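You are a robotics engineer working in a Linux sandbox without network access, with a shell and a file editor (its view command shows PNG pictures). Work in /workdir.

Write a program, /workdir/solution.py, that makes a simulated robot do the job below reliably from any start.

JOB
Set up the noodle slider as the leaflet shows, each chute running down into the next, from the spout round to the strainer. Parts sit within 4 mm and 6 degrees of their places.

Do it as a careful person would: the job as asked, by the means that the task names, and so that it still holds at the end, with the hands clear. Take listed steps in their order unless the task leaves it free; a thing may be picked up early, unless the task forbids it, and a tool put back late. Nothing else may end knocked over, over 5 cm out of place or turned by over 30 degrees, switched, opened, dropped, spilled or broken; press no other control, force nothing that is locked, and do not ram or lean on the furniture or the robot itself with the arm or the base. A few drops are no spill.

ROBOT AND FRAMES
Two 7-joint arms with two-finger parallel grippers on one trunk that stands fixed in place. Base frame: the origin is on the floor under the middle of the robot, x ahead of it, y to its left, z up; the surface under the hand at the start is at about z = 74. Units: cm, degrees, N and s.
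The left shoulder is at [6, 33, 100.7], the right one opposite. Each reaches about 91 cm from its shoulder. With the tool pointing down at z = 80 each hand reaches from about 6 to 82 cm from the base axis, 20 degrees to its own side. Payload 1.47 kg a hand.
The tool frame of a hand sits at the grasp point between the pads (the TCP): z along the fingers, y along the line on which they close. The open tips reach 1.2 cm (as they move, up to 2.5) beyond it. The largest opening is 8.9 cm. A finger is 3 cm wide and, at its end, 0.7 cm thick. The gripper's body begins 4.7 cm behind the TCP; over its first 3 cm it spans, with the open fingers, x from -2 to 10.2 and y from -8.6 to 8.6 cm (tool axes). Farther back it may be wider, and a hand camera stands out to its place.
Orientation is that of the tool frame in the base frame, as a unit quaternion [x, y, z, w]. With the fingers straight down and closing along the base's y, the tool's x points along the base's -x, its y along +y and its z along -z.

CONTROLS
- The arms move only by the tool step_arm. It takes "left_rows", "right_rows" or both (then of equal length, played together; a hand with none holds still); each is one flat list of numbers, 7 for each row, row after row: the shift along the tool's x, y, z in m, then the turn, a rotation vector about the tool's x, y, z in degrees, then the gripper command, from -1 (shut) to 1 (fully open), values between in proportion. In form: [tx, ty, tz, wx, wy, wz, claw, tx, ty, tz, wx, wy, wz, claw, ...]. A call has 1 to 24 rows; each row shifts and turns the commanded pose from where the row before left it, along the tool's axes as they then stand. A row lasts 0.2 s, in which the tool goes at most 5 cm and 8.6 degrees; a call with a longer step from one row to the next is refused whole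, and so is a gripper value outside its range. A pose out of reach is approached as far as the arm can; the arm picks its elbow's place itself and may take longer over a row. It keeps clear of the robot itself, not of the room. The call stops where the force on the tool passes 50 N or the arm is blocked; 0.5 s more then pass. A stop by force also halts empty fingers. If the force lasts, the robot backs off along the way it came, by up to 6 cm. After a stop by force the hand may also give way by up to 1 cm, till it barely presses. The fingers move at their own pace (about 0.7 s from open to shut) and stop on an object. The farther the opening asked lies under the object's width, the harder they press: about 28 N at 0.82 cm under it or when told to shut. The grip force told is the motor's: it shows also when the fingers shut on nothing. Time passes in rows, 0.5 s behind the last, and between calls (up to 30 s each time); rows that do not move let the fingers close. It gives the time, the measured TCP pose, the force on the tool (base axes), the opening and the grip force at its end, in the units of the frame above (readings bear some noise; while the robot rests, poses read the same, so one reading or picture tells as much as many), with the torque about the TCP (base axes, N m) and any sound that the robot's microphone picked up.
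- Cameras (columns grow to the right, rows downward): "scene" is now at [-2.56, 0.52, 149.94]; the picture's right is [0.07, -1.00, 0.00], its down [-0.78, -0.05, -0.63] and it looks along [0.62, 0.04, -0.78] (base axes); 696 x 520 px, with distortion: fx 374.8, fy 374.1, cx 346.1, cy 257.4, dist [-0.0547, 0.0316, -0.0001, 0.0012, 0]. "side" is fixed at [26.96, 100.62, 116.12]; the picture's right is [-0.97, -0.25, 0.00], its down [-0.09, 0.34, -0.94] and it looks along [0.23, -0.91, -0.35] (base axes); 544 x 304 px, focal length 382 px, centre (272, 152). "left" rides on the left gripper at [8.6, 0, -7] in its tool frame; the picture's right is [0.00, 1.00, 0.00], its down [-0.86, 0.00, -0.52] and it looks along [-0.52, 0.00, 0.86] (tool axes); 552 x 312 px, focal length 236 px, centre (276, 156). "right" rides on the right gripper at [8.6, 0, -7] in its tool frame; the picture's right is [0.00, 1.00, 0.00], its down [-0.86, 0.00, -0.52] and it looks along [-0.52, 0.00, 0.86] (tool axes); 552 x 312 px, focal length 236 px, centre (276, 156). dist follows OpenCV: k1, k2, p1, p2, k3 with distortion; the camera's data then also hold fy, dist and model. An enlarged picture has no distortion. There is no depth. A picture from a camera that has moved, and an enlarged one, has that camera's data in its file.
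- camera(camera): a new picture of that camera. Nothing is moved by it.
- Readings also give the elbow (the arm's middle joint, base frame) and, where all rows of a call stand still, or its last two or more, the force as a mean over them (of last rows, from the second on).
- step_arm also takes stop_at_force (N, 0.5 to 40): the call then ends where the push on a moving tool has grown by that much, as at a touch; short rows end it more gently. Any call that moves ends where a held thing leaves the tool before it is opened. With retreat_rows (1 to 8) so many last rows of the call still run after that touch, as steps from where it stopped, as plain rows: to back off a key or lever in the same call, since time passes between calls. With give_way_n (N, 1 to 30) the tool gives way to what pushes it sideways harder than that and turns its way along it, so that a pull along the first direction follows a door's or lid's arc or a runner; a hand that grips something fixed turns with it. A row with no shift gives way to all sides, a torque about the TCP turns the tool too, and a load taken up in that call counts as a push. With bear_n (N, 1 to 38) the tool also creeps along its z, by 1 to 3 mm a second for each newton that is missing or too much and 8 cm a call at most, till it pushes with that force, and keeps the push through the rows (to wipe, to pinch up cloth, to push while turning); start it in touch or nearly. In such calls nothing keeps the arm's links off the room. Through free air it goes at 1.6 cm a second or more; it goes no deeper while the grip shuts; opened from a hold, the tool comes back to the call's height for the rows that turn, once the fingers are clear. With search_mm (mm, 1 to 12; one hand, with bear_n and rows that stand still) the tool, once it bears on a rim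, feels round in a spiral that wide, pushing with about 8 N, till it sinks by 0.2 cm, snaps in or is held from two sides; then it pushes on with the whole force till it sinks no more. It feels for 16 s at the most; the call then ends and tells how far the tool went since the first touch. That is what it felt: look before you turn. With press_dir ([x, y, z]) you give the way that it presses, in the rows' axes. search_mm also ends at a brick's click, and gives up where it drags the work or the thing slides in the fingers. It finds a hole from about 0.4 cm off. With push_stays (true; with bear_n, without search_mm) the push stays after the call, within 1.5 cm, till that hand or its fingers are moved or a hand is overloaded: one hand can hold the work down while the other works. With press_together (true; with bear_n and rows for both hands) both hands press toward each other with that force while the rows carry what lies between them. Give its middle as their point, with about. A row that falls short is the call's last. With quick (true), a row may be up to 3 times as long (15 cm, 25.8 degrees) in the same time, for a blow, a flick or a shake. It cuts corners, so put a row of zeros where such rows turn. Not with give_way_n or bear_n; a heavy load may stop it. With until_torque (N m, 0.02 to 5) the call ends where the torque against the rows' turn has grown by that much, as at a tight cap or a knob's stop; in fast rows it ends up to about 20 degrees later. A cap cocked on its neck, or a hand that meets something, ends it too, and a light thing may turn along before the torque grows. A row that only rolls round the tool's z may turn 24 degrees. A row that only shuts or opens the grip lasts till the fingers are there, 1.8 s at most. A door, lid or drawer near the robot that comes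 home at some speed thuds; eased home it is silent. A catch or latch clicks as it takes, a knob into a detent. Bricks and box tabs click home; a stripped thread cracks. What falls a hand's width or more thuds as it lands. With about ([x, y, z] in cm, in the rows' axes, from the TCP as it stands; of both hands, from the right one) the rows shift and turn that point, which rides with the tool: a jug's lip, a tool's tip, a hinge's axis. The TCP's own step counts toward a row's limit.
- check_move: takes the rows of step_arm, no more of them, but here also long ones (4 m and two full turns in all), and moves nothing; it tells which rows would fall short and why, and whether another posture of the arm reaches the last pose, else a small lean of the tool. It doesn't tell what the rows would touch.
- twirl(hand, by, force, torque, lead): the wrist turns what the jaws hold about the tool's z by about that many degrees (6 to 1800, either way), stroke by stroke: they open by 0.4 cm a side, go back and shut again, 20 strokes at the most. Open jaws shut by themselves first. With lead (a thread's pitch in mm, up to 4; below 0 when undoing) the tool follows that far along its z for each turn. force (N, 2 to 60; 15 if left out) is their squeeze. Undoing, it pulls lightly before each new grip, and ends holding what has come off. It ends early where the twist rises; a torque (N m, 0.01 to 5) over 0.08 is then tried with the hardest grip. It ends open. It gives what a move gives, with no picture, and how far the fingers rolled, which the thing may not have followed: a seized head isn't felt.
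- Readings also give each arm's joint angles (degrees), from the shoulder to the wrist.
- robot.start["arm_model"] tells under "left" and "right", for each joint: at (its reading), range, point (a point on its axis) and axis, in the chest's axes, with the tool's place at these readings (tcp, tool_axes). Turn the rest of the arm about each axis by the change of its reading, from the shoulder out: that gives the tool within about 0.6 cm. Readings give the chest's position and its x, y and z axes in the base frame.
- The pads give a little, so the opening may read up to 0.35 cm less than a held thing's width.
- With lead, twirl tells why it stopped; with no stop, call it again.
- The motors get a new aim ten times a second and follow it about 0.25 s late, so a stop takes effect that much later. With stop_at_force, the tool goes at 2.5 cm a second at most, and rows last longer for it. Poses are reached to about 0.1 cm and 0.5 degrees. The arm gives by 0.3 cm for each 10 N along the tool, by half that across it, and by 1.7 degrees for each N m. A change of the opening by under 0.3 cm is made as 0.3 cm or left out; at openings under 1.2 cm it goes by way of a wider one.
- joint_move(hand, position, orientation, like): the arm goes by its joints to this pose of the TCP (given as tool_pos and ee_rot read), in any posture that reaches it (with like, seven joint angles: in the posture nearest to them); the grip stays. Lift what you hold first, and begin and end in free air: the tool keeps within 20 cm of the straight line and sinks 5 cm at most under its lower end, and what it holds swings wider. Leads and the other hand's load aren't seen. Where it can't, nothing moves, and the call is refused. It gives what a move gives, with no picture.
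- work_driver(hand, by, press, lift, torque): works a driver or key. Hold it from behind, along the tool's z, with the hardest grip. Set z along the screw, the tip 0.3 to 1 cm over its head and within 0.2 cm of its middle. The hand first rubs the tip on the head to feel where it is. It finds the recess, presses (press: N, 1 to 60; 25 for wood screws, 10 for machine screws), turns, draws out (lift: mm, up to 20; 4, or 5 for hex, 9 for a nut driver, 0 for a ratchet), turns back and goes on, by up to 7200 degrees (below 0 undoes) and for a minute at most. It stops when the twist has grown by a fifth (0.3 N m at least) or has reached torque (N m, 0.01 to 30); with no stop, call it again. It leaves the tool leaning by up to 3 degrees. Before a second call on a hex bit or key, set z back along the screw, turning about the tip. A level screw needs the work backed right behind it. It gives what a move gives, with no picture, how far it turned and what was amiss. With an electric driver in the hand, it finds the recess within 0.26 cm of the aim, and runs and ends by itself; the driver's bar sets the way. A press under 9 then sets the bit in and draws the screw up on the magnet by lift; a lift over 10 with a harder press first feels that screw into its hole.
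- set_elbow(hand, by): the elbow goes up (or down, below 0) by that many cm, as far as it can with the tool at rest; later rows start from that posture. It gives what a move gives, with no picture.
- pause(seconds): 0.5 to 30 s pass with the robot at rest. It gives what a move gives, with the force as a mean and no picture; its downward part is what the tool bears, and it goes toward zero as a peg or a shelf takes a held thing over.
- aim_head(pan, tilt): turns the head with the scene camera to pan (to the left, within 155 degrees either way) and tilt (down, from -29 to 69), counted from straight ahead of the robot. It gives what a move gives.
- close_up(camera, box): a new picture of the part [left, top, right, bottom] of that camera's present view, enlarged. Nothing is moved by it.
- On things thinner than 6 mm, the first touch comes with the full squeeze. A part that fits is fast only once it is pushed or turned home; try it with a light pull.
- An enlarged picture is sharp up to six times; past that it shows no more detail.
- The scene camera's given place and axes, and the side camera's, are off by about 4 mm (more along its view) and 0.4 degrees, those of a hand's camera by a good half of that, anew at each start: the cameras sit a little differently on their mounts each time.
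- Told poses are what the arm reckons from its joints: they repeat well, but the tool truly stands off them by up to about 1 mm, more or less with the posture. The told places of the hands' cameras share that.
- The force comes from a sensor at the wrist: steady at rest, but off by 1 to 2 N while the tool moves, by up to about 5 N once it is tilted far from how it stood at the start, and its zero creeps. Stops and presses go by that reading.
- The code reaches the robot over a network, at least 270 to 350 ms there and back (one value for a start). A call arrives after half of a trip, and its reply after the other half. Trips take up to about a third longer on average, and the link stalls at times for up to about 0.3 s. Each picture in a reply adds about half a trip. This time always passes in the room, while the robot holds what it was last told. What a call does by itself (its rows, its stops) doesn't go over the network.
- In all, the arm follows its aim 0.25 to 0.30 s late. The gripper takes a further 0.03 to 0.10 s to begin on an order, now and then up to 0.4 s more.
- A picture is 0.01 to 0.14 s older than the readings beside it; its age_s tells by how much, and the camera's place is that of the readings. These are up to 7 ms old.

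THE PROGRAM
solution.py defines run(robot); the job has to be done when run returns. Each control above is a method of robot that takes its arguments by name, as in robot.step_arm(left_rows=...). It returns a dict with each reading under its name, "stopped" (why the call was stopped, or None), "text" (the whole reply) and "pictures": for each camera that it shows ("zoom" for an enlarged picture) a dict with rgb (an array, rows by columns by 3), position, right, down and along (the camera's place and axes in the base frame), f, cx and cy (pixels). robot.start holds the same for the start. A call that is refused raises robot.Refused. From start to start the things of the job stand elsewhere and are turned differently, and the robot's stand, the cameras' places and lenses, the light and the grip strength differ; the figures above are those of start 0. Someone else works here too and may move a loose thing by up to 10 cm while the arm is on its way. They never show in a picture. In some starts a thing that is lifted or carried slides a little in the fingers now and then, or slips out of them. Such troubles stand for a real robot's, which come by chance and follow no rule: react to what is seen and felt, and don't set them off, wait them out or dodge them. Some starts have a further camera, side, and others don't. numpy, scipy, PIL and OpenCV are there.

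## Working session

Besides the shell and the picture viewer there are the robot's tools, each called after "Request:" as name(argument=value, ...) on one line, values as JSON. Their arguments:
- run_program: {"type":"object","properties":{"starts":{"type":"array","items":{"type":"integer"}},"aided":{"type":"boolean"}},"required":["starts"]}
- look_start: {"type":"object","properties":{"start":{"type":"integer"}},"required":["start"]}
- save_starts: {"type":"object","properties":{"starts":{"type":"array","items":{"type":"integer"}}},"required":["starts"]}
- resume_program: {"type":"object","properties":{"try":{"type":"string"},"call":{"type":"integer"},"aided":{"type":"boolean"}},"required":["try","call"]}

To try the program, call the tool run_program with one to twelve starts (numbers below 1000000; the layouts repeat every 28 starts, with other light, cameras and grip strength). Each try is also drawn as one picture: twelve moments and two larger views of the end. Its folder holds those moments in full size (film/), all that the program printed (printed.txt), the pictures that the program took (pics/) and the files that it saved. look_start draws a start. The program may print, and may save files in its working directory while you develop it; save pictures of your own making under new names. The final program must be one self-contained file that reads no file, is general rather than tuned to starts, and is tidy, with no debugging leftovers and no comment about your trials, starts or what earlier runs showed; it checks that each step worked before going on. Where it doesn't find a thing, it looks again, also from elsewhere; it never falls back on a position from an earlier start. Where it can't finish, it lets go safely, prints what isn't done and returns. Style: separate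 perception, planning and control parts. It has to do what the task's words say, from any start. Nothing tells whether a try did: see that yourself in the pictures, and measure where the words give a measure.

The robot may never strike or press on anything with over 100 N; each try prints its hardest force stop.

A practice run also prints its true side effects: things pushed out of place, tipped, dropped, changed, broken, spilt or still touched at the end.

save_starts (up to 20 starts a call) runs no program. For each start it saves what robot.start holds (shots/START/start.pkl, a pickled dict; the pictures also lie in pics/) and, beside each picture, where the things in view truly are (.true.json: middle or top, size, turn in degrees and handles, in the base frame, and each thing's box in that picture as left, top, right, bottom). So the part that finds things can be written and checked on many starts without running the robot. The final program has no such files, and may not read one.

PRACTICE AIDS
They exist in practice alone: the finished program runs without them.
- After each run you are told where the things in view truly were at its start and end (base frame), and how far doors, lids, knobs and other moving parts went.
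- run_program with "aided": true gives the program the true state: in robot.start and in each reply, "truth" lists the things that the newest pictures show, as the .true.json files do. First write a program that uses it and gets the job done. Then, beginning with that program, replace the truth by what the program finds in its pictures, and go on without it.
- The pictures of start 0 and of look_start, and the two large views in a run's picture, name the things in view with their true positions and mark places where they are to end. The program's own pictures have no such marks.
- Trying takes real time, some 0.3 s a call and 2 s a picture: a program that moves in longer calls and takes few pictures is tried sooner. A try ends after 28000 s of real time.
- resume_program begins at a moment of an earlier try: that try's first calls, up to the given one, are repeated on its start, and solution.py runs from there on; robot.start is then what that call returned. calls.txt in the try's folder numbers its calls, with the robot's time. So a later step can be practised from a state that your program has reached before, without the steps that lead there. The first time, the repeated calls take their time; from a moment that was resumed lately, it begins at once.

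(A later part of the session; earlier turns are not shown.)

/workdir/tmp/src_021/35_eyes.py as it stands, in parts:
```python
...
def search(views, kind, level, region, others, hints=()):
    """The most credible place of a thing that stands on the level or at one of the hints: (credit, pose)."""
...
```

```bash
cd /workdir && for s in 0 1 5 7 12 13; do echo "-- $s"; grep -B1 -E "!!.*(where it should|show well)" runs/023_start$s/detail.txt | grep -E "measure|hold|seat" | grep -v '!!' | cut -c1-120 | head -7; done; python errs.py 023 p0 p1 p2 p3 riser pump | awk '/runs/{d=$1} !/runs/{print substr(d,10), $0}' | python -c "
import sys,re
for l in sys.stdin:
    m=re.search(r'seat \[.*?\] (\S+) hold \[.*?\] (\S+) aim \[(.*?)\]',l); a=[float(x) for x in m.group(3).split()]
    if abs(float(m.group(2)))>3 or max(map(abs,a))>0.13: print(l.rstrip()[:150])"
```

```text
-- 0
   measure v [193, 194] q 0.31 f 0.04 s 0.14 c 0.01 d[-0.51  0.12  0.07] r[0.  0.  1.7]
   measure v [251, 252] q 0.40 f 0.15 s 0.19 c 0.29 d[ 0.71 -0.    0.41] r[ 2.2 -3.6 -0.9]
-- 1
   measure v [45] q 0.39 f 0.16 s 0.19 c 0.32 d[-0.17 -0.12 -0.08] r[0.9 2.2 0.4]
   hold v [89, 90] q 0.21 f 0.10 s 0.05 c 0.16 d[ 0.04 -0.27 -0.51] r[0.2 0.5 0.4]
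   hold v [99, 100] q 0.18 f 0.08 s 0.05 c 0.12 d[ 0.14 -0.46 -0.37] r[-1.5 -0.  -0.1]
   hold v [107, 108] q 0.21 f 0.07 s 0.06 c 0.12 d[ 0.05  0.04 -0.13] r[-0.2 -0.2  0.6]
   hold v [117, 118] q 0.25 f 0.12 s 0.07 c 0.20 d[ 0.1  -0.41 -0.72] r[-0.9  0.2  0.5]
   hold v [125, 126] q 0.20 f 0.08 s 0.05 c 0.13 d[-0.04 -0.05 -0.13] r[-0.3  0.1  0.4]
   hold v [135, 136] q 0.18 f 0.09 s 0.05 c 0.14 d[ 0.   -0.37 -0.51] r[-0.9  0.6  0.1]
-- 5
   measure v [228, 229] q 0.96 f 0.94 s 0.33 c 0.19 d[-0.15 -0.05 -0.11] r[ 0.1 -0.3 -0.3]
   measure v [234, 235] q 0.98 f 0.97 s 0.34 c 0.27 d[-0.1  -0.07 -0.1 ] r[ 0.1 -0.2 -0.2]
   measure v [240, 241] q 0.97 f 0.96 s 0.33 c 0.23 d[-0.16 -0.09 -0.05] r[ 0.1 -0.  -0.2]
   measure v [246, 247] q 0.94 f 0.93 s 0.33 c 0.17 d[-0.23 -0.11  0.01] r[ 0.2 -0.2 -0.1]
   measure v [252, 253] q 0.98 f 0.97 s 0.33 c 0.25 d[-0.19 -0.13  0.02] r[ 0.2 -0.2 -0. ]
   measure v [258, 259] q 0.95 f 0.94 s 0.33 c 0.18 d[-0.25 -0.14  0.08] r[ 0.2 -0.3 -0.1]
   measure v [264, 265] q 0.97 f 0.96 s 0.33 c 0.24 d[-0.21 -0.15  0.09] r[ 0.2 -0.2 -0. ]
-- 7
   measure v [234, 235] q 0.16 f 0.12 s 0.08 c 0.07 d[ 0.21 -0.14 -0.15] r[-0.2 -0.9  0.7]
   measure v [240, 241] q 0.88 f 0.78 s 0.27 c 0.14 d[-0.68 -0.05 -0.22] r[ 0.1  0.  -1.2]
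   measure v [260, 261] q 0.21 f 0.11 s 0.10 c 0.07 d[ 0.28  0.08 -0.11] r[ 1.2 -0.5 -1.1]
   seat v [270, 271] q 0.28 f 0.26 s 0.11 c -1.00 d[-0.35  0.1   0.12] r[-0.   0.  -0.3]
   seat v [276, 277] q 0.30 f 0.26 s 0.10 c -1.00 d[-0.24 -0.08 -0.08] r[ 0.   0.  -1.5]
   measure v [294, 295] q 0.72 f 0.66 s 0.19 c 0.16 d[-0.07 -0.01  0.02] r[-0.2  0.1  0. ]
   measure v [302, 303] q 0.72 f 0.68 s 0.18 c 0.16 d[-0.06 -0.01  0.01] r[-0.2  0.1  0.1]
-- 12
   measure v [34] q 0.08 f 0.05 s 0.01 c 0.00 d[ 0.06 -0.13  0.  ] r[-0.   0.  -0.2]
   measure v [61] q 0.37 f 0.32 s 0.11 c 0.29 d[0.05 0.12 0.03] r[-0.1 -0.8  0.3]
   measure v [103, 104] q 0.33 f 0.21 s 0.09 c 0.33 d[-0.03 -0.02 -0.06] r[-0.   0.1  0.1]
-- 13
   measure v [218, 219] q 0.82 f 0.60 s 0.24 c 0.08 d[0.09 0.01 0.05] r[-0.   0.   0.1]
   measure v [246, 247] q 0.87 f 0.77 s 0.25 c 0.23 d[-0.04  0.04  0.04] r[-0.2 -0.1 -0. ]
start1   p3       l seat [-0.13 -0.26 -0.11] -0.1 hold [ 0.04 -0.49  1.69] -2.1 aim [-0.17  0.22] look [-0.1  0.5 -0.9]
start1   p3       l seat [-0.08 -0.25  0.04] -0.1 hold [ 0.02 -0.51  1.32] -1.6 aim [-0.1   0.26] look [-0.1  0.5 -0.9]
start1   p3       l seat [-0.12 -0.26 -0.12] -0.1 hold [ 0.01 -0.54  1.77] -5.0 aim [-0.13  0.29] look [-0.1  0.5 -0.9]
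start12   p1       l seat [-0.02 -0.05 -0.02] -0.4 hold [ 0.26 -0.11 -0.18] 3.4 aim [-0.28  0.06] look [ 0.8 -0.2 -0.6]
start7   pump     r seat [ 0.17 -0.11  0.03] 0.0 hold [-0.01 -0.14 -0.02] -0.3 aim [0.18 0.03] look [-0.3  0.  -0.9]
start7   riser    l seat [-0.26  0.08 -0.21] 0.9 hold [0.05 0.07 0.05] -0.5 aim [-0.31  0.01] look [ 0.   0.5 -0.9]
```

```bash
cd /workdir && ls && wc -l src/*.py && cat build.sh && cat src/00_head.py src/10_geometry.py src/20_models.py
```

```text
build.sh
dbg_a.py
debug_tail.py
detail.txt
dev.py
dev_fit.py
dev_models.py
e1.py
e2.py
e3.py
e4.py
ed.py
errs.py
exp1.py
exp2.py
exp3.py
lib0.py
lib1.py
montage.py
pics
pokes.py
rect.py
runs
shapefit.py
shots
show.py
slips.py
solution.py
src
start0
t1.py
t10.py
t2.py
t3.py
t4.py
t5.py
t6.py
t7.py
t8.py
t9.py
tmp
tr.py
   18 src/00_head.py
  161 src/10_geometry.py
  129 src/20_models.py
  115 src/25_parts.py
  281 src/30_perception.py
  113 src/35_eyes.py
  151 src/38_scene.py
  294 src/40_planning.py
  157 src/50_control.py
  296 src/60_job.py
 1715 total
#!/bin/bash
cd /workdir; cat src/*.py > solution.py; for f in "$@"; do cat $f >> solution.py; done; python -c "import solution" && wc -l solution.py
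"""Sets up the noodle slider as its leaflet shows.

Sections: geometry, part models, perception, planning, control, the job.
Lengths are in cm, angles in degrees, poses are 4 x 4 matrices in the base frame.
"""
import itertools
from collections import Counter
from contextlib import suppress
from dataclasses import dataclass, field, replace
from functools import cache, cached_property

import cv2
import numpy as np
from scipy.linalg import eigvalsh
from scipy.ndimage import gaussian_filter1d
from scipy.optimize import least_squares
from scipy.spatial.transform import Rotation


# ------------------------------------------------------------------ geometry

X, Y, Z = np.eye(3)


def unit(v):
    v = np.asarray(v, float)
    return v / np.maximum(np.linalg.norm(v, axis=-1, keepdims=True), 1e-12)


def make_pose(position=(0, 0, 0), rotation=None):
    pose = np.eye(4)
    pose[:3, 3] = position
    if rotation is not None:
        pose[:3, :3] = rotation
    return pose


def shift(x=0.0, y=0.0, z=0.0):
    return make_pose((x, y, z))


def turn(axis, degrees=1.0):
    """The pose that turns by the rotation vector axis * degrees."""
    return make_pose(rotation=cv2.Rodrigues(np.radians(degrees) * np.asarray(axis, float))[0])


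def invert(pose):
    return make_pose(-pose[:3, :3].T @ pose[:3, 3], pose[:3, :3].T)


def apply(pose, points):
    return np.asarray(points, float) @ pose[:3, :3].T + pose[:3, 3]


def rotation_vector(pose):
    return np.degrees(Rotation.from_matrix(pose[:3, :3]).as_rotvec())


def angle_between(a, b):
    cosine = (np.sum(a[:3, :3] * b[:3, :3]) - 1) / 2
    return np.degrees(np.arccos(np.clip(cosine, -1, 1)))


def distance_between(a, b):
    return np.linalg.norm(a[:3, 3] - b[:3, 3])


def heading(vector):
    return np.degrees(np.arctan2(vector[1], vector[0]))


def tilt_of(pose):
    return np.degrees(np.arccos(np.clip(pose[2, 2], -1, 1)))


def wrap(degrees, period=360.0):
    return (degrees + period / 2) % period - period / 2


def nudged(pose, change, pivot=(0, 0, 0)):
    """The pose shifted by change[:3] and turned by change[3:] about its own point pivot."""
    centre = apply(pose, pivot)
    return shift(*(centre + change[:3])) @ turn(change[3:]) @ shift(*-centre) @ pose


class Shape:
    """A triangle mesh with a colour on each face, made of closed pieces."""

    def __init__(self, pieces):
        corners, faces, colours, self.hulls = [], [], [], []
        for piece_corners, piece_faces, piece_colours in pieces:
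            faces.append(piece_faces + sum(map(len, corners)))
            corners.append(piece_corners)
            colours += piece_colours
            self.hulls.append(piece_corners)
        self.corners, self.faces = np.vstack(corners), np.vstack(faces)
        self.colours = np.array(colours)
        a, b, c = self.corners[self.faces].transpose(1, 0, 2)
        self.normals = unit(np.cross(b - a, c - a))
        self.offsets = np.sum(self.normals * a, axis=1)
        self.low, self.high = self.corners.min(0), self.corners.max(0)
        self.centre = (self.low + self.high) / 2
        self.radius = np.linalg.norm(self.corners - self.centre, axis=1).max()
        self._find_edges()

    def _find_edges(self):
        owner = {(f[i], f[(i + 1) % 3]): k for k, f in enumerate(self.faces.tolist()) for i in range(3)}
        table = np.array([(a, b, k, owner[b, a]) for (a, b), k in owner.items() if a < b])
        bend = np.sum(self.normals[table[:, 2]] * self.normals[table[:, 3]], axis=1)
        painted = self.colours[table[:, 2]] != self.colours[table[:, 3]]
        keep = (bend < 0.9995) | painted
        self.edges, self.edge_faces = table[keep, :2], table[keep, 2:]
        self.creases = ((bend < 0.75) | painted)[keep]

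    @cached_property
    def cloud(self):
        """Points all over the surface, closer together on small shapes."""
        spacing = np.clip(self.radius / 22, 0.45, 1.5)
        points = []
        for triangle in self.corners[self.faces]:
            count = int(np.ptp(triangle, axis=0).max() / spacing * 1.5) + 1
            a, b = np.nonzero(np.add.outer(np.arange(count + 1), np.arange(count + 1)) <= count)
            points.append(np.column_stack([a, b, count - a - b]) / count @ triangle)
        points = np.vstack(points)
        points = points[np.argsort(-points[:, 2], kind="stable")]
        return points[np.unique(np.round(points / spacing), axis=0, return_index=True)[1]]

    @cached_property
    def boxes(self):
        return np.array([(hull.min(0), hull.max(0)) for hull in self.hulls])


def loft(rings, colours, closed=False):
    """A piece through a row of convex outlines; colours go by band and by side of the outline."""
    rings = np.asarray(rings, float)
    count, sides = rings.shape[:2]
    bands = count if closed else count - 1
    paint = np.broadcast_to(colours, (bands, sides))
    faces, face_colours = [], []
    for k, i in itertools.product(range(bands), range(sides)):
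        here, there, j = k * sides, (k + 1) % count * sides, (i + 1) % sides
        faces += [(here + i, here + j, there + j), (here + i, there + j, there + i)]
        face_colours += [paint[k, i]] * 2
    if not closed:
        last = (count - 1) * sides
        for i in range(1, sides - 1):
            faces += [(0, i + 1, i), (last, last + i, last + i + 1)]
            face_colours += [paint[0, 0], paint[-1, 0]]
    corners, faces = rings.reshape(-1, 3), np.array(faces)
    if np.linalg.det(corners[faces]).sum() < 0:
        faces = faces[:, ::-1]
    return corners, faces, face_colours


def circle(radius, z, sides=24):
    angles = np.arange(sides) * 2 * np.pi / sides
    return np.column_stack([radius * np.cos(angles), radius * np.sin(angles), np.full(sides, z)])


def rectangle(half_x, half_y, z):
    return np.array([[half_x, half_y, z], [-half_x, half_y, z], [-half_x, -half_y, z], [half_x, -half_y, z]])


def lathe(profile, colours, closed=False):
    return loft([circle(r, z) for r, z in profile], np.reshape(colours, (-1, 1)), closed)


def squared(profile, colours, closed=False):
    return loft([rectangle(h, h, z) for h, z in profile], np.reshape(colours, (-1, 1)), closed)


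def block(low, high, colour):
    (x0, y0, z0), (x1, y1, z1) = low, high
    return loft([[(x1, y1, z), (x0, y1, z), (x0, y0, z), (x1, y0, z)] for z in (z0, z1)], colour)


def moved(piece, pose):
    return apply(pose, piece[0]), piece[1], piece[2]


# --------------------------------------------------------------- part models

WOOD, BEECH, BLUE, GREEN, PALE, RED, YELLOW, GREY, WHITE, DARK, TEAL = range(11)

PEG_LENGTH = 1.3
PEG_HALF = 0.59
HOLE_HALF = 0.625
PLATE_TOP = 2.0
RIM_HEIGHT = 0.75
PILLAR_LENGTHS = (5.6, 10.1, 14.6, 19.1)
RISER_LENGTH = 20.6
PUMP_HEIGHT = 4.0
CHUTE_LEVEL = 3.86

# Places on the base, in its own frame: x along its long side, the tank towards -x and -y.
CUP_SEAT = shift(-10.6, 5.65, PLATE_TOP)
STRAINER_SEAT = shift(-3.1, -6.35, PLATE_TOP)
PUMP_SEAT = shift(-10.6, -6.35, PLATE_TOP)
HOLDER_HOLES = [shift(x, 0, 2) for x in np.linspace(-10.8, 10.8, 5)]
PILLAR_HOLES = [shift(4.0, 0.65) @ turn(Z, 90 * k) @ shift(1.5, -7.0, PLATE_TOP) for k in range(4)]


def hole_mark(pose):
    return moved(squared([(HOLE_HALF, 0), (HOLE_HALF, 0.003)], DARK), pose)


def socket(half, height, colour):
    return squared([(HOLE_HALF, 1.4), (HOLE_HALF, 0), (half, 0), (half, height)], colour)


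def base_shape():
    floor, top = PLATE_TOP, RIM_HEIGHT
    ring = lathe([(2.6, 0), (2.6, top), (2.3, top), (2.3, 0)], WHITE, closed=True)
    frame = squared([(2.55, 0), (2.55, top), (2.25, top), (2.25, 0)], WHITE, closed=True)
    tank = loft([rectangle(7.8, 3.9, floor), rectangle(7.8, 3.9, 5.2), rectangle(7.5, 3.6, 5.2),
                 rectangle(7.5, 3.6, floor)], BLUE, closed=True)
    return Shape([block((-15, -10.65, 0), (15, 10.65, floor), BLUE), moved(tank, shift(-6.9, -6.35)),
                  moved(ring, CUP_SEAT), moved(ring, STRAINER_SEAT), moved(frame, PUMP_SEAT),
                  *map(hole_mark, PILLAR_HOLES)])


def rod_shape(length, radius, colour, nodes=0):
    """A round rod with a square peg on each end and, as a bamboo pillar, pale nodes."""
    profile, colours = [(radius, PEG_LENGTH)], []
    for k in range(nodes):
        z = PEG_LENGTH + (k + 0.5) * (length - 2 * PEG_LENGTH) / nodes
        profile += [(radius, z - 0.14), (radius + 0.05, z), (radius, z + 0.14)]
        colours += [colour, PALE, PALE]
    body = lathe(profile + [(radius, length - PEG_LENGTH)], colours + [colour])
    peg = [(PEG_HALF - 0.14, 0), (PEG_HALF, 0.24), (PEG_HALF, PEG_LENGTH)]
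    return Shape([body, squared(peg, colour), squared([(h, length - z) for h, z in peg], colour)])


def chute_shape():
    """Its socket stands on the origin; the trough runs down towards +x and is closed at -x."""
    end, inner, outer = 7.7, 1.8, 2.1

    def section(corners):
        return [[(x, r * np.cos(a), CHUTE_LEVEL - x / 8 - 0.975 * r * np.sin(a)) for x, r in corners]
                for a in np.linspace(0, np.pi, 15)]

    trough = loft(section([(-end, inner), (end, inner), (end, outer), (-end, outer)]), [PALE, GREEN, GREEN, GREEN])
    wall = loft(np.swapaxes(section([(-end, inner), (0.3 - end, inner)]), 0, 1), GREEN)
    return Shape([trough, wall, socket(1.19, 1.85, GREEN)])


def spout_shape():
    """Its socket stands on the origin and its nozzle at +x."""
    span, level = 7.6, 3.25
    quarter = np.linspace(0, 90, 5)
    rising = [shift(z=2.2)] + [shift(0.75, 0, level - 0.75) @ turn(Y, a) @ shift(-0.75) for a in quarter]
    falling = [shift(span - 1.1, 0, level - 1.1) @ turn(Y, 90 + a) @ shift(-1.1) for a in quarter]
    path = rising + falling + [shift(span, 0, 1.2) @ turn(Y, 180)]
    tube = loft([apply(pose, circle(0.71, 0, 16)) for pose in path], WHITE)
    nozzle = moved(lathe([(0.91, 0), (0.91, 1.2)], WHITE), shift(span))
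    shape = Shape([tube, nozzle, socket(1.11, 2.2, WHITE)])
    shape.hulls[:1] = [tube[0][:6 * 16], tube[0][5 * 16:7 * 16], tube[0][6 * 16:]]
    return shape


def bowl_shape(height, colour):
    """A cup or strainer: straight up to its waist, flaring from there to the rim, which is eased inside."""
    foot, waist, rim, wall = 2.24, 0.8, 2.8, 0.31
    eased = [(rim - wall + r, height - z) for r, z in ((0.02, 0), (0.005, 0.008), (-0.005, 0.024))]
    return Shape([lathe([(foot, 0), (foot, waist), (rim, height), *eased, (foot - wall, waist), (foot - wall, 0.33)], colour)])


def pump_shape():
    return Shape([squared([(2.2, 0), (2.2, PUMP_HEIGHT), (HOLE_HALF, PUMP_HEIGHT), (HOLE_HALF, 2.6)], GREY)])


def holder_shape():
    return Shape([block((-13, -3.6, 0), (13, 3.6, 2), BEECH), *map(hole_mark, HOLDER_HOLES)])


def leaflet_shape():
    """A card that leans back on its stand; its lower edge lies along x, the stand at +y."""
    return Shape([loft([[(x, 0, 0), (x, 19.3, 0), (x, 14.9, 26.4)] for x in (-21, 21)], WHITE)])


def carton_shape():
    return Shape([block((-17, -11.5, 0), (17, 11.5, 9.5), TEAL)])


def finger_reach(opening):
    """How far the finger tips lie beyond the TCP; they swing on a parallel linkage."""
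    return np.sqrt(5.5 ** 2 - (opening / 2 - 0.9) ** 2) - 3.0


def finger_boxes(opening):
    """The fingers and their links as (low, high) corners in the tool frame."""
    tip, inner = finger_reach(opening), opening / 2
    one = np.array([[(-1.55, inner, tip - 4.0), (1.55, inner + 0.7, tip)],
                    [(-0.8, inner + 0.7, tip - 4.0), (0.8, inner + 1.4, tip - 0.85)],
                    [(-1.3, inner + 0.3, tip - 6.6), (1.3, inner + 2.6, tip - 4.0)],
                    [(-0.7, inner + 2.0, -8.5), (0.7, 5.0 + 0.42 * opening, tip - 5.2)]])
    return np.concatenate([one, np.sort(one * (1, -1, 1), axis=1)])


HAND_BOXES = np.array([[(-2.4, -5.4, -8.0), (2.6, 5.4, -4.5)], [(-3.6, -5.3, -15.0), (3.6, 5.3, -8.0)],
                       [(-5.7, -1.9, -12.2), (-3.0, 1.9, -7.8)], [(-3.8, -5.2, -18.0), (3.8, 5.2, -15.0)],
                       [(7.2, -1.5, -10.0), (11.0, 1.5, -6.0)], [(3.6, -0.7, -13.0), (8.0, 0.7, -8.6)]])


@cache
def finger_shape(opening):
    return Shape([block(low, high, DARK) for low, high in finger_boxes(opening)])
```

```bash
cd /workdir && cat src/25_parts.py src/30_perception.py
```

```text
DOWN = make_pose(rotation=np.diag([-1.0, 1.0, -1.0]))
LEANS = (0, 12, -12, 24, -24, 36, -36, 48, -48)


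@dataclass
class Grasp:
    pose: np.ndarray      # the tool in the part's frame
    width: float          # of the part between the pads
    cost: float


def grasps_at(point, width, depth, headings, leans=LEANS):
    """Grasps from above whose finger tips pass the point by depth, leaning about the closing line.
    A strong lean towards the camera's side costs extra, since the part is then seen edge-on."""
    back = shift(z=depth - finger_reach(width))
    return [Grasp(shift(*point) @ turn(Z, yaw) @ turn(Y, lean) @ DOWN @ back, width, abs(lean) / 24 + 1.5 * (lean < -30))
            for yaw in headings for lean in leans]


@dataclass(eq=False)
class Kind:
    shape: Shape
    turns: int = 1                                    # how often it repeats in a turn about its z
    headings: range = (0,)                            # the turns in which it is searched for
    lookalikes: tuple = (0,)                          # turns about its middle that look much the same
    grasps: list = field(default_factory=list)
    marks: list = field(default_factory=list)         # (point, radius): where its pose shows best
    entry: float = PEG_LENGTH                         # how high it is held up where it misses its seat
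    play: float = 0.17                                # how far off it may come down and still go in
    credible: float = 0.5                             # the least credit at which it counts as found

    def symmetries(self):
        return [turn(Z, 360 * k / self.turns) for k in range(self.turns)]

    def nearest(self, pose, other):
        """Of the poses that are the same as this one by symmetry, the nearest to the other."""
        return min((pose @ symmetry for symmetry in self.symmetries()), key=lambda same: angle_between(same, other))


def rod_kind(length, radius, colour, nodes=0):
    hold = min(1.3, (length - 2 * PEG_LENGTH) / 3)
    grasps = grasps_at((0, 0, length - PEG_LENGTH - hold), 2 * radius, hold, range(0, 360, 15))
    marks = [((0, 0, length - 1.5), 2.6), ((0, 0, 1.5), 2.6)] if length > 7 else [((0, 0, length / 2), 3.6)]
    return Kind(rod_shape(length, radius, colour, nodes), 4, (0,), (0, 30, 60), grasps, marks)


def bowl_kind(height, colour, hold):
    grasps = grasps_at((0, 0, height), 5.5, hold, range(0, 360, 15))
    return Kind(bowl_shape(height, colour), 24, (0,), (0,), grasps, [((0, 0, height / 2), 4.6)], 0.42, 0.1)


BASE = Kind(base_shape(), 1, range(0, 360, 10), (0, 180))
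HOLDER = Kind(holder_shape(), 2, range(0, 180, 10), credible=0.3)
LEAFLET = Kind(leaflet_shape(), 1, range(-140, -39, 5))
CARTON = Kind(carton_shape(), 2, range(0, 180, 10), credible=0.4)
PILLARS = [rod_kind(length, 1.1, GREEN, k + 1) for k, length in enumerate(PILLAR_LENGTHS)]
RISER = rod_kind(RISER_LENGTH, 0.95, WHITE)
RODS = [*PILLARS, RISER]
CUP = bowl_kind(5.42, RED, 1.6)
STRAINER = bowl_kind(3.02, YELLOW, 0.75)
PUMP = Kind(pump_shape(), 4, range(0, 90, 15), (0,), grasps_at((0, 0, PUMP_HEIGHT - 0.8), 4.4, 0.6, range(0, 360, 90)),
            [((0, 0, 2.5), 4.4)], RIM_HEIGHT, 0.08)
CHUTE = Kind(chute_shape(), 1, range(0, 360, 15), (0, 180), grasps_at((0, 0, CHUTE_LEVEL), 4.2, 1.6, (0, 180)),
             [((-4.2, 0, 3.8), 4.6), ((4.2, 0, 2.8), 4.6)])
SPOUT = Kind(spout_shape(), 1, range(0, 360, 15), (0, 180), grasps_at((0, 0, 1.7), 2.22, 0.9, (0, 180)) +
             grasps_at((0, 0, 2.2), 2.22, 0.5, (0, 180), (24, -24, 36, -36)), [((0.6, 0, 2), 3.2), ((6.6, 0, 2), 3.2)])


@dataclass(eq=False)
class Thing:
    name: str
    kind: Kind
    pose: np.ndarray = None       # as last seen
    step: "Step" = None           # the step by which it is mounted
    lost: bool = True
    held: bool = False

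    @property
    def body(self):
        return self.kind.shape, self.pose

    @property
    def centre(self):
        return apply(self.pose, self.kind.shape.centre)


@dataclass(eq=False)
class Step:
    name: str
    kind: Kind
    seat: np.ndarray              # the part's place on its carrier
    carrier: "Step" = None        # None stands for the base
    sag: np.ndarray = field(default_factory=shift)    # how its own weight tips it in the play of the pegs

    @property
    def place(self):
        """The part's place on the base."""
        return self.seat if self.carrier is None else self.carrier.place @ self.seat


def leaflet_steps():
    """Cup, strainer and pump, the pillars, the chutes from the lowest up, the riser, the spout."""
    sunk = shift(z=-PEG_LENGTH)
    pump = Step("pump", PUMP, PUMP_SEAT)
    pillars = [Step(f"{size} pillar", kind, hole @ sunk)
               for size, kind, hole in zip(("shortest", "short", "tall", "tallest"), PILLARS, PILLAR_HOLES)]
    chutes = [Step(f"chute on the {pillar.name}", CHUTE, shift(z=length) @ sunk @ turn(Z, 180), pillar)
              for pillar, length in zip(pillars, PILLAR_LENGTHS)]
    riser = Step("riser pipe", RISER, shift(z=PUMP_HEIGHT) @ sunk, pump)
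    spout = Step("spout", SPOUT, shift(z=RISER_LENGTH) @ sunk, riser, shift(0.7, 0, 0.08) @ turn(Y, 5))
    return [Step("dipping cup", CUP, CUP_SEAT), Step("strainer", STRAINER, STRAINER_SEAT), pump,
            pillars[0], *pillars[:0:-1], *chutes, riser, spout]


# ---------------------------------------------------------------- perception

# A tone is log(red / green), log(blue / green) and log brightness; these count from the table's.
TABLE_TONE = np.array([0.26, -0.36, 4.35])
PALETTE = [(WOOD, 0.0, 0.0, 0.0), (WOOD, -0.12, 0.16, 0.25), (BEECH, -0.08, -0.02, 0.48),
           (BLUE, -0.49, 0.43, 0.5), (GREEN, -0.55, -0.40, -0.25), (PALE, -0.26, -0.04, 0.45),
           (RED, 0.70, 0.12, -0.95), (YELLOW, -0.02, -0.60, -0.1), (GREY, -0.26, 0.32, -0.1),
           (WHITE, -0.23, 0.26, 0.6), (DARK, -0.18, 0.24, -1.15), (TEAL, -1.25, 0.30, -0.25)]
NOTHING = -1


def tone_of(rgb):
    logs = np.log(np.maximum(rgb, 0) + 8)
    return np.stack([logs[..., 0] - logs[..., 1], logs[..., 2] - logs[..., 1], logs.mean(-1)], -1)


def table_tone(rgb, expected):
    """The table's tone in a picture, or the expected one where little of the table shows."""
    tones = tone_of(rgb[::4, ::4].astype(np.float32)).reshape(-1, 3)
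    found = np.array(expected, float)
    for width in (0.16, 0.1):
        alike = np.linalg.norm(tones[:, :2] - found[:2], axis=1) < width
        if alike.mean() < 0.08:
            return np.array(expected, float)
        found = np.median(tones[alike], axis=0)
    return found


def camera_pose(picture):
    axes = np.column_stack([picture["right"], picture["down"], picture["along"]])
    left, _, right = np.linalg.svd(axes)
    return make_pose(picture["position"], left @ right)


class View:
    """A picture without distortion, the pose of its camera and the table's tone in it."""

    def __init__(self, picture, pose, tone):
        self.rgb = np.asarray(picture["rgb"], np.float32)
        self.focal, self.middle = picture["f"], np.array([picture["cx"], picture["cy"]]) - 0.5
        self.size = np.array(self.rgb.shape[1::-1])
        self.pose, self.tone = pose, tone
        self.screens = []         # (shape, pose) of the fingers and what they held at the time

    def hiders(self, shape, others):
        """What may hide the shape, in the camera's frame."""
        to_camera = invert(self.pose)
        return [(s, to_camera @ p) for s, p in (*others, *(screen for screen in self.screens if screen[0] is not shape))]

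    def pixels(self, local):
        return self.middle + self.focal * local[..., :2] / np.maximum(local[..., 2:], 0.5)

    def project(self, points):
        return self.pixels(apply(invert(self.pose), points))

    def rays(self, pixels):
        flat = (np.asarray(pixels, float) - self.middle) / self.focal
        return np.concatenate([flat, np.ones_like(flat[..., :1])], -1)

    def on_level(self, pixels, z):
        """Where the rays through these pixels meet the level plane at z."""
        ways = self.rays(pixels) @ self.pose[:3, :3].T
        return self.pose[:3, 3] + ways * (z - self.pose[2, 3]) / np.minimum(ways[..., 2:], -1e-3)

    def shows(self, pixels, border=3):
        return np.all((pixels >= border) & (pixels <= self.size - 1 - border), axis=-1)

    def likeness(self, rgb, spread=0.08, shade=0.5):
        """How like each colour of the palette these pixel values are, from 0 to 1."""
        tones = tone_of(rgb)
        width = spread ** 2 + (2.2 * np.exp(-tones[..., 2])) ** 2
        tones = tones - self.tone.astype(np.float32)
        result = np.zeros((TEAL + 1,) + width.shape, np.float32)
        for colour, red, blue, light in PALETTE:
            off = ((tones[..., 0] - red) ** 2 + (tones[..., 1] - blue) ** 2)
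            off = off / (width + 0.06 * (red ** 2 + blue ** 2) * (colour in (GREEN, RED, YELLOW, TEAL)))
            result[colour] = np.maximum(result[colour], np.exp(-0.5 * (off + ((tones[..., 2] - light) / shade) ** 2)))
        return result

    def chance(self, colours, scale):
        """For each pixel of the scaled picture, the chance that it has one of these colours."""
        small = cv2.resize(self.rgb, None, fx=scale, fy=scale, interpolation=cv2.INTER_AREA)
        likeness = self.likeness(small)
        return likeness[list(colours)].sum(0) / (likeness.sum(0) + 1e-3)

    def print_chance(self, scale):
        """The same for printed paper, which is white with fine dark lines all over."""
        grey, white = self.rgb.mean(2), cv2.blur(self.chance([WHITE], 1.0), (5, 5))
        lines = cv2.morphologyEx(grey, cv2.MORPH_BLACKHAT, np.ones((5, 5))) > 0.15 * (grey + 20)
        chance = np.minimum(cv2.blur(lines.astype(np.float32), (9, 9)) / 0.15, 1) * np.minimum(white / 0.4, 1)
        return cv2.resize(chance, None, fx=scale, fy=scale, interpolation=cv2.INTER_AREA)


def cast_rays(rays, bodies):
    """Depth and colour of what each ray meets first; bodies are (shape, pose in the camera's frame)."""
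    nearness, colours = np.zeros(len(rays)), np.full(len(rays), NOTHING)
    ways = unit(rays)
    for shape, pose in bodies:
        centre = apply(pose, shape.centre)
        near = np.nonzero(centre @ centre - np.maximum(ways @ centre, 0) ** 2 < shape.radius ** 2)[0]
        if not len(near):
            continue
        facing = np.nonzero(shape.normals @ invert(pose)[:3, 3] > shape.offsets + 1e-4)[0]
        triangles = apply(pose, shape.corners)[shape.faces[facing]].transpose(0, 2, 1)
        solid = np.abs(np.linalg.det(triangles)) > 1e-9
        if not solid.any():
            continue
        inverses = np.linalg.inv(triangles[solid]).astype(np.float32)
        a, b, c = (rays[near].astype(np.float32) @ inverses[:, k].T for k in range(3))
        hits = (a + b + c) * (np.minimum(np.minimum(a, b), c) >= -1e-6)
        first = hits.argmax(1)
        found = hits[np.arange(len(near)), first]
        closer = found > nearness[near]
        nearness[near[closer]] = found[closer]
        colours[near[closer]] = shape.colours[facing[solid][first[closer]]]
    return 1 / np.maximum(nearness, 1e-6), colours


def visible_edges(view, shape, pose, others, most=450):
    """Points on the shape's edges in view, their normals in the picture and the colours on both sides."""
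    local = invert(view.pose) @ pose
    front = (shape.normals @ invert(local)[:3, 3] > shape.offsets)[shape.edge_faces]
    edges = shape.edges[(front[:, 0] != front[:, 1]) | (shape.creases & front.any(1))]
    ends = apply(local, shape.corners)[edges]
    ahead = ends[..., 2].min(1) > 1
    edges, ends = edges[ahead], ends[ahead]
    spans = np.diff(view.pixels(ends), axis=1)[:, 0]
    lengths = np.linalg.norm(spans, axis=1)
    marks = np.concatenate([[0], np.cumsum(lengths)])
    at = np.arange(1.5, marks[-1], 3.0)
    k = np.searchsorted(marks, at) - 1
    share = (at - marks[k]) / lengths[k]
    share = (share * ends[k, 0, 2] / (share * ends[k, 0, 2] + (1 - share) * ends[k, 1, 2]))[:, None]
    points = shape.corners[edges[k, 0]] * (1 - share) + shape.corners[edges[k, 1]] * share
    keep = np.nonzero(view.shows(view.pixels(apply(local, points))))[0]
    keep = keep[::1 + len(keep) // (2 * most)]
    points, normals = points[keep], unit(spans[k[keep]])[:, ::-1] * (-1, 1)
    seen = apply(local, points)
    pixels = view.pixels(seen)
    rays = view.rays(np.concatenate([pixels, pixels - 1.7 * normals, pixels + 1.7 * normals]))
    depths, colours = cast_rays(rays, [(shape, local), *view.hiders(shape, others)])
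    free = depths[:len(seen)] > seen[:, 2] - 0.06
    return points[free], normals[free], colours.reshape(3, -1)[1:, free]


def edge_candidates(view, pixels, normals, sides, reach, count=4):
    """Offsets along each normal at which the picture has an edge, and how well each suits the colours."""
    half = int(reach) + 4
    steps = np.arange(-half, half + 0.25, 0.5)
    profile = 0
    for aside in (-1.2, 0, 1.2):
        grid = pixels[:, None] + steps[:, None] * normals[:, None] + aside * normals[:, None, ::-1] * (1, -1)
        grid = grid.astype(np.float32)
        profile += cv2.remap(view.rgb, grid[..., 0], grid[..., 1], cv2.INTER_CUBIC, None, cv2.BORDER_REPLICATE) / 3
    slope = 2 * np.linalg.norm(gaussian_filter1d(profile, 1.4, axis=1, order=1), axis=2)
    peaks = (slope >= np.roll(slope, 1, 1)) & (slope > np.roll(slope, -1, 1)) & (np.abs(steps) <= reach)
    contrast = (slope / (profile.mean(2) + 30)) ** 2
    likeness = view.likeness(gaussian_filter1d(profile, 1.0, axis=1), spread=0.13, shade=0.9)
    rows = np.arange(len(pixels))
    weights = peaks * contrast / (contrast + 0.035 ** 2)
    for own, other, lag in ((sides[0], sides[1], 4), (sides[1], sides[0], -4)):
        suits = np.where((own == NOTHING)[:, None], 1 - 0.75 * likeness[other, rows], 0.15 + 0.85 * likeness[own, rows])
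        weights = weights * np.roll(suits, lag, 1)
    best = np.clip(np.argsort(-weights, axis=1)[:, :count], 1, len(steps) - 2)
    before, top, after = (slope[rows[:, None], best + d] for d in (-1, 0, 1))
    fraction = np.clip(0.5 * (before - after) / np.minimum(before - 2 * top + after, -1e-6), -0.5, 0.5)
    return steps[best] + 0.5 * fraction, weights[rows[:, None], best]


@dataclass
class Fit:
    pose: np.ndarray
    quality: float = 0.0      # the share of the outline that lies on edges of the picture
    support: float = 0.0      # the same for all edges, weighted by how well their colours suit
    firmness: float = 0.0     # the same share in the direction of shift that is confirmed least
    covariance: np.ndarray = None


def align_edges(slopes, offsets, weights, start, widths, tries):
    """The change of the unknowns (each with a unit prior) that brings most points onto candidates."""
    size = len(start)
    spread = np.random.default_rng(0).normal(size=(tries, size)) * np.linspace(0, 1.2, tries)[:, None]
    changes, products = spread, np.einsum("mi,mj->mij", slopes, slopes).reshape(len(slopes), -1)
    trust = min(0.25, 60 / len(slopes))
    for number, width in enumerate(widths):
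        misses = offsets - (changes @ slopes.T)[..., None]
        pull = weights * np.exp(-0.5 * np.minimum((misses / width) ** 2, 40))
        total = pull.sum(2) + 0.06
        if number and number % 3 == 0 and len(changes) > 4:
            scores = trust * np.log(total).sum(1) - 0.5 * np.sum((start + changes) ** 2, axis=1)
            keep = np.argsort(-scores)[:max(4, len(changes) // 2)]
            changes, pull, total = changes[keep], pull[keep], total[keep]
        pull *= (trust / width ** 2 / total)[..., None]
        information = (pull.sum(2) @ products).reshape(-1, size, size) + np.eye(size)
        changes = np.linalg.solve(information, ((pull * offsets).sum(2) @ slopes - start)[..., None])[..., 0]
    best = np.argmax(trust * np.log(total).sum(1) - 0.5 * np.sum((start + changes) ** 2, axis=1))
    return changes[best], information[best]


def fit_pose(views, shape, guess, spread, others=(), axes=None):
    """Fits the shape's edges to the views. spread says how far the guess may be off along and
    about the axes of a frame, by default level ones through the shape's centre."""
    axes = shift(*apply(guess, shape.centre)) if axes is None else axes
    spread, held = np.asarray(spread, float), invert(axes) @ guess

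    def pose_at(unknowns):
        return axes @ nudged(np.eye(4), unknowns * spread) @ held

    unknowns = np.zeros(6)
    for stage, limit in enumerate((45, 7, 3)):
        pose, found = pose_at(unknowns), []
        for view in views:
            points, normals, sides = visible_edges(view, shape, pose, others)
            if len(points) < 3:
                continue
            pixels = view.project(apply(pose, points))
            slopes = np.stack([np.sum((view.project(apply(pose_at(unknowns + step), points)) - pixels) * normals, 1)
                               for step in 0.01 * np.eye(6)], 1) * 100
            reach = np.clip(2.2 * np.percentile(np.linalg.norm(slopes, axis=1), 80), 3, limit)
            found.append((slopes, *edge_candidates(view, pixels, normals, sides, reach), sides[0] != sides[1],
                          np.full(len(points), reach)))
        if sum(len(f[0]) for f in found) < 15:
            return Fit(guess)
        slopes, offsets, weights, outline, reach = map(np.concatenate, zip(*found))
        widths = np.geomspace(max(reach.mean() / 4, 0.8), 0.8 if stage == 0 else 0.55, 13 if stage == 0 else 7)
        change, information = align_edges(slopes, offsets, weights, unknowns, widths, 32 if stage == 0 else 1)
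        unknowns = unknowns + change
    match = np.max(weights * np.exp(-0.5 * ((offsets - (slopes @ change)[:, None]) / 0.9) ** 2), axis=1)
    if outline.sum() < 10:
        return Fit(guess)
    good, shifts = np.minimum(match[outline] / 0.25, 1), slopes[outline, :3] / spread[:3]
    firmness = eigvalsh(shifts.T * good @ shifts, shifts.T @ shifts + 1e-3 * np.eye(3))[0]
    return Fit(pose_at(unknowns), good.mean(), match.mean(), firmness, np.linalg.inv(information) * np.outer(spread, spread))


def draw_outline(canvas, view, shape, pose, scale, origin=(0, 0)):
    for hull in shape.hulls:
        pixels = (view.project(apply(pose, hull)) + 0.5) * scale - 0.5 - origin
        corners = np.round(np.clip(pixels, -4000, 4000) * 8).astype(np.int32)
        cv2.fillConvexPoly(canvas, cv2.convexHull(corners), 1, cv2.LINE_8, 3)
    return canvas


def match_outline(view, kind, attitudes, level, region, explained):
    """Places where the shape, standing on the level in one of the attitudes, covers a patch of its
    own colours. Gives (score, pose), best first; region(point) says where it may stand."""
    shape, tile, margin = kind.shape, 24, 100
    distance = np.linalg.norm(view.on_level(view.size / 2, level) - view.pose[:3, 3])
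    scale = min(1.0, distance / view.focal / max(0.16, shape.radius / 30))
    chance = view.print_chance(scale) if kind is LEAFLET else view.chance(set(shape.colours) - {DARK}, scale)
    hidden = np.zeros(chance.shape, np.uint8)
    for other, pose in (*explained, *view.screens):
        draw_outline(hidden, view, other, pose, scale)
    hidden = cv2.dilate(hidden, np.ones((2, 2))) > 0
    evidence = np.pad(chance * ~hidden, margin)
    chance = np.pad(np.where(hidden, np.float32(0.4), chance), margin, constant_values=0.4)
    found = []
    for top, left in itertools.product(range(0, hidden.shape[0], tile), range(0, hidden.shape[1], tile)):
        middle = (np.array([left, top]) + tile / 2 + 0.5) / scale - 0.5
        if evidence[top + margin - 3:top + margin + tile + 3, left + margin - 3:left + margin + tile + 3].sum() < 15:
            continue
        for attitude in attitudes:
            centre = apply(attitude, shape.centre)
            point = view.on_level(middle, level + centre[2])
            depth = apply(invert(view.pose), point)[2]
            half = int(1.25 * shape.radius * view.focal * scale / max(depth, 1)) + 5
            if half > margin - tile or not region(point):
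                continue
            origin = np.array([left, top]) + tile // 2 - half
            inside = draw_outline(np.zeros((2 * half + 1,) * 2, np.uint8), view, shape,
                                  shift(*(point - centre)) @ attitude, scale, origin)
            band = cv2.dilate(inside, np.ones((7, 7))) - inside
            template = (inside / max(inside.sum(), 1) - 0.8 * band / max(band.sum(), 1)).astype(np.float32)
            window = chance[top + margin - half:, left + margin - half:][:tile + 2 * half, :tile + 2 * half]
            _, score, _, (x, y) = cv2.minMaxLoc(cv2.matchTemplate(window, template, cv2.TM_CCORR))
            if score > 0.25:
                point = view.on_level((np.array([left + x, top + y]) + 0.5) / scale - 0.5, level + centre[2])
                found.append((score, shift(*(point - centre)) @ attitude))
    return sorted(found, key=lambda item: -item[0])
```

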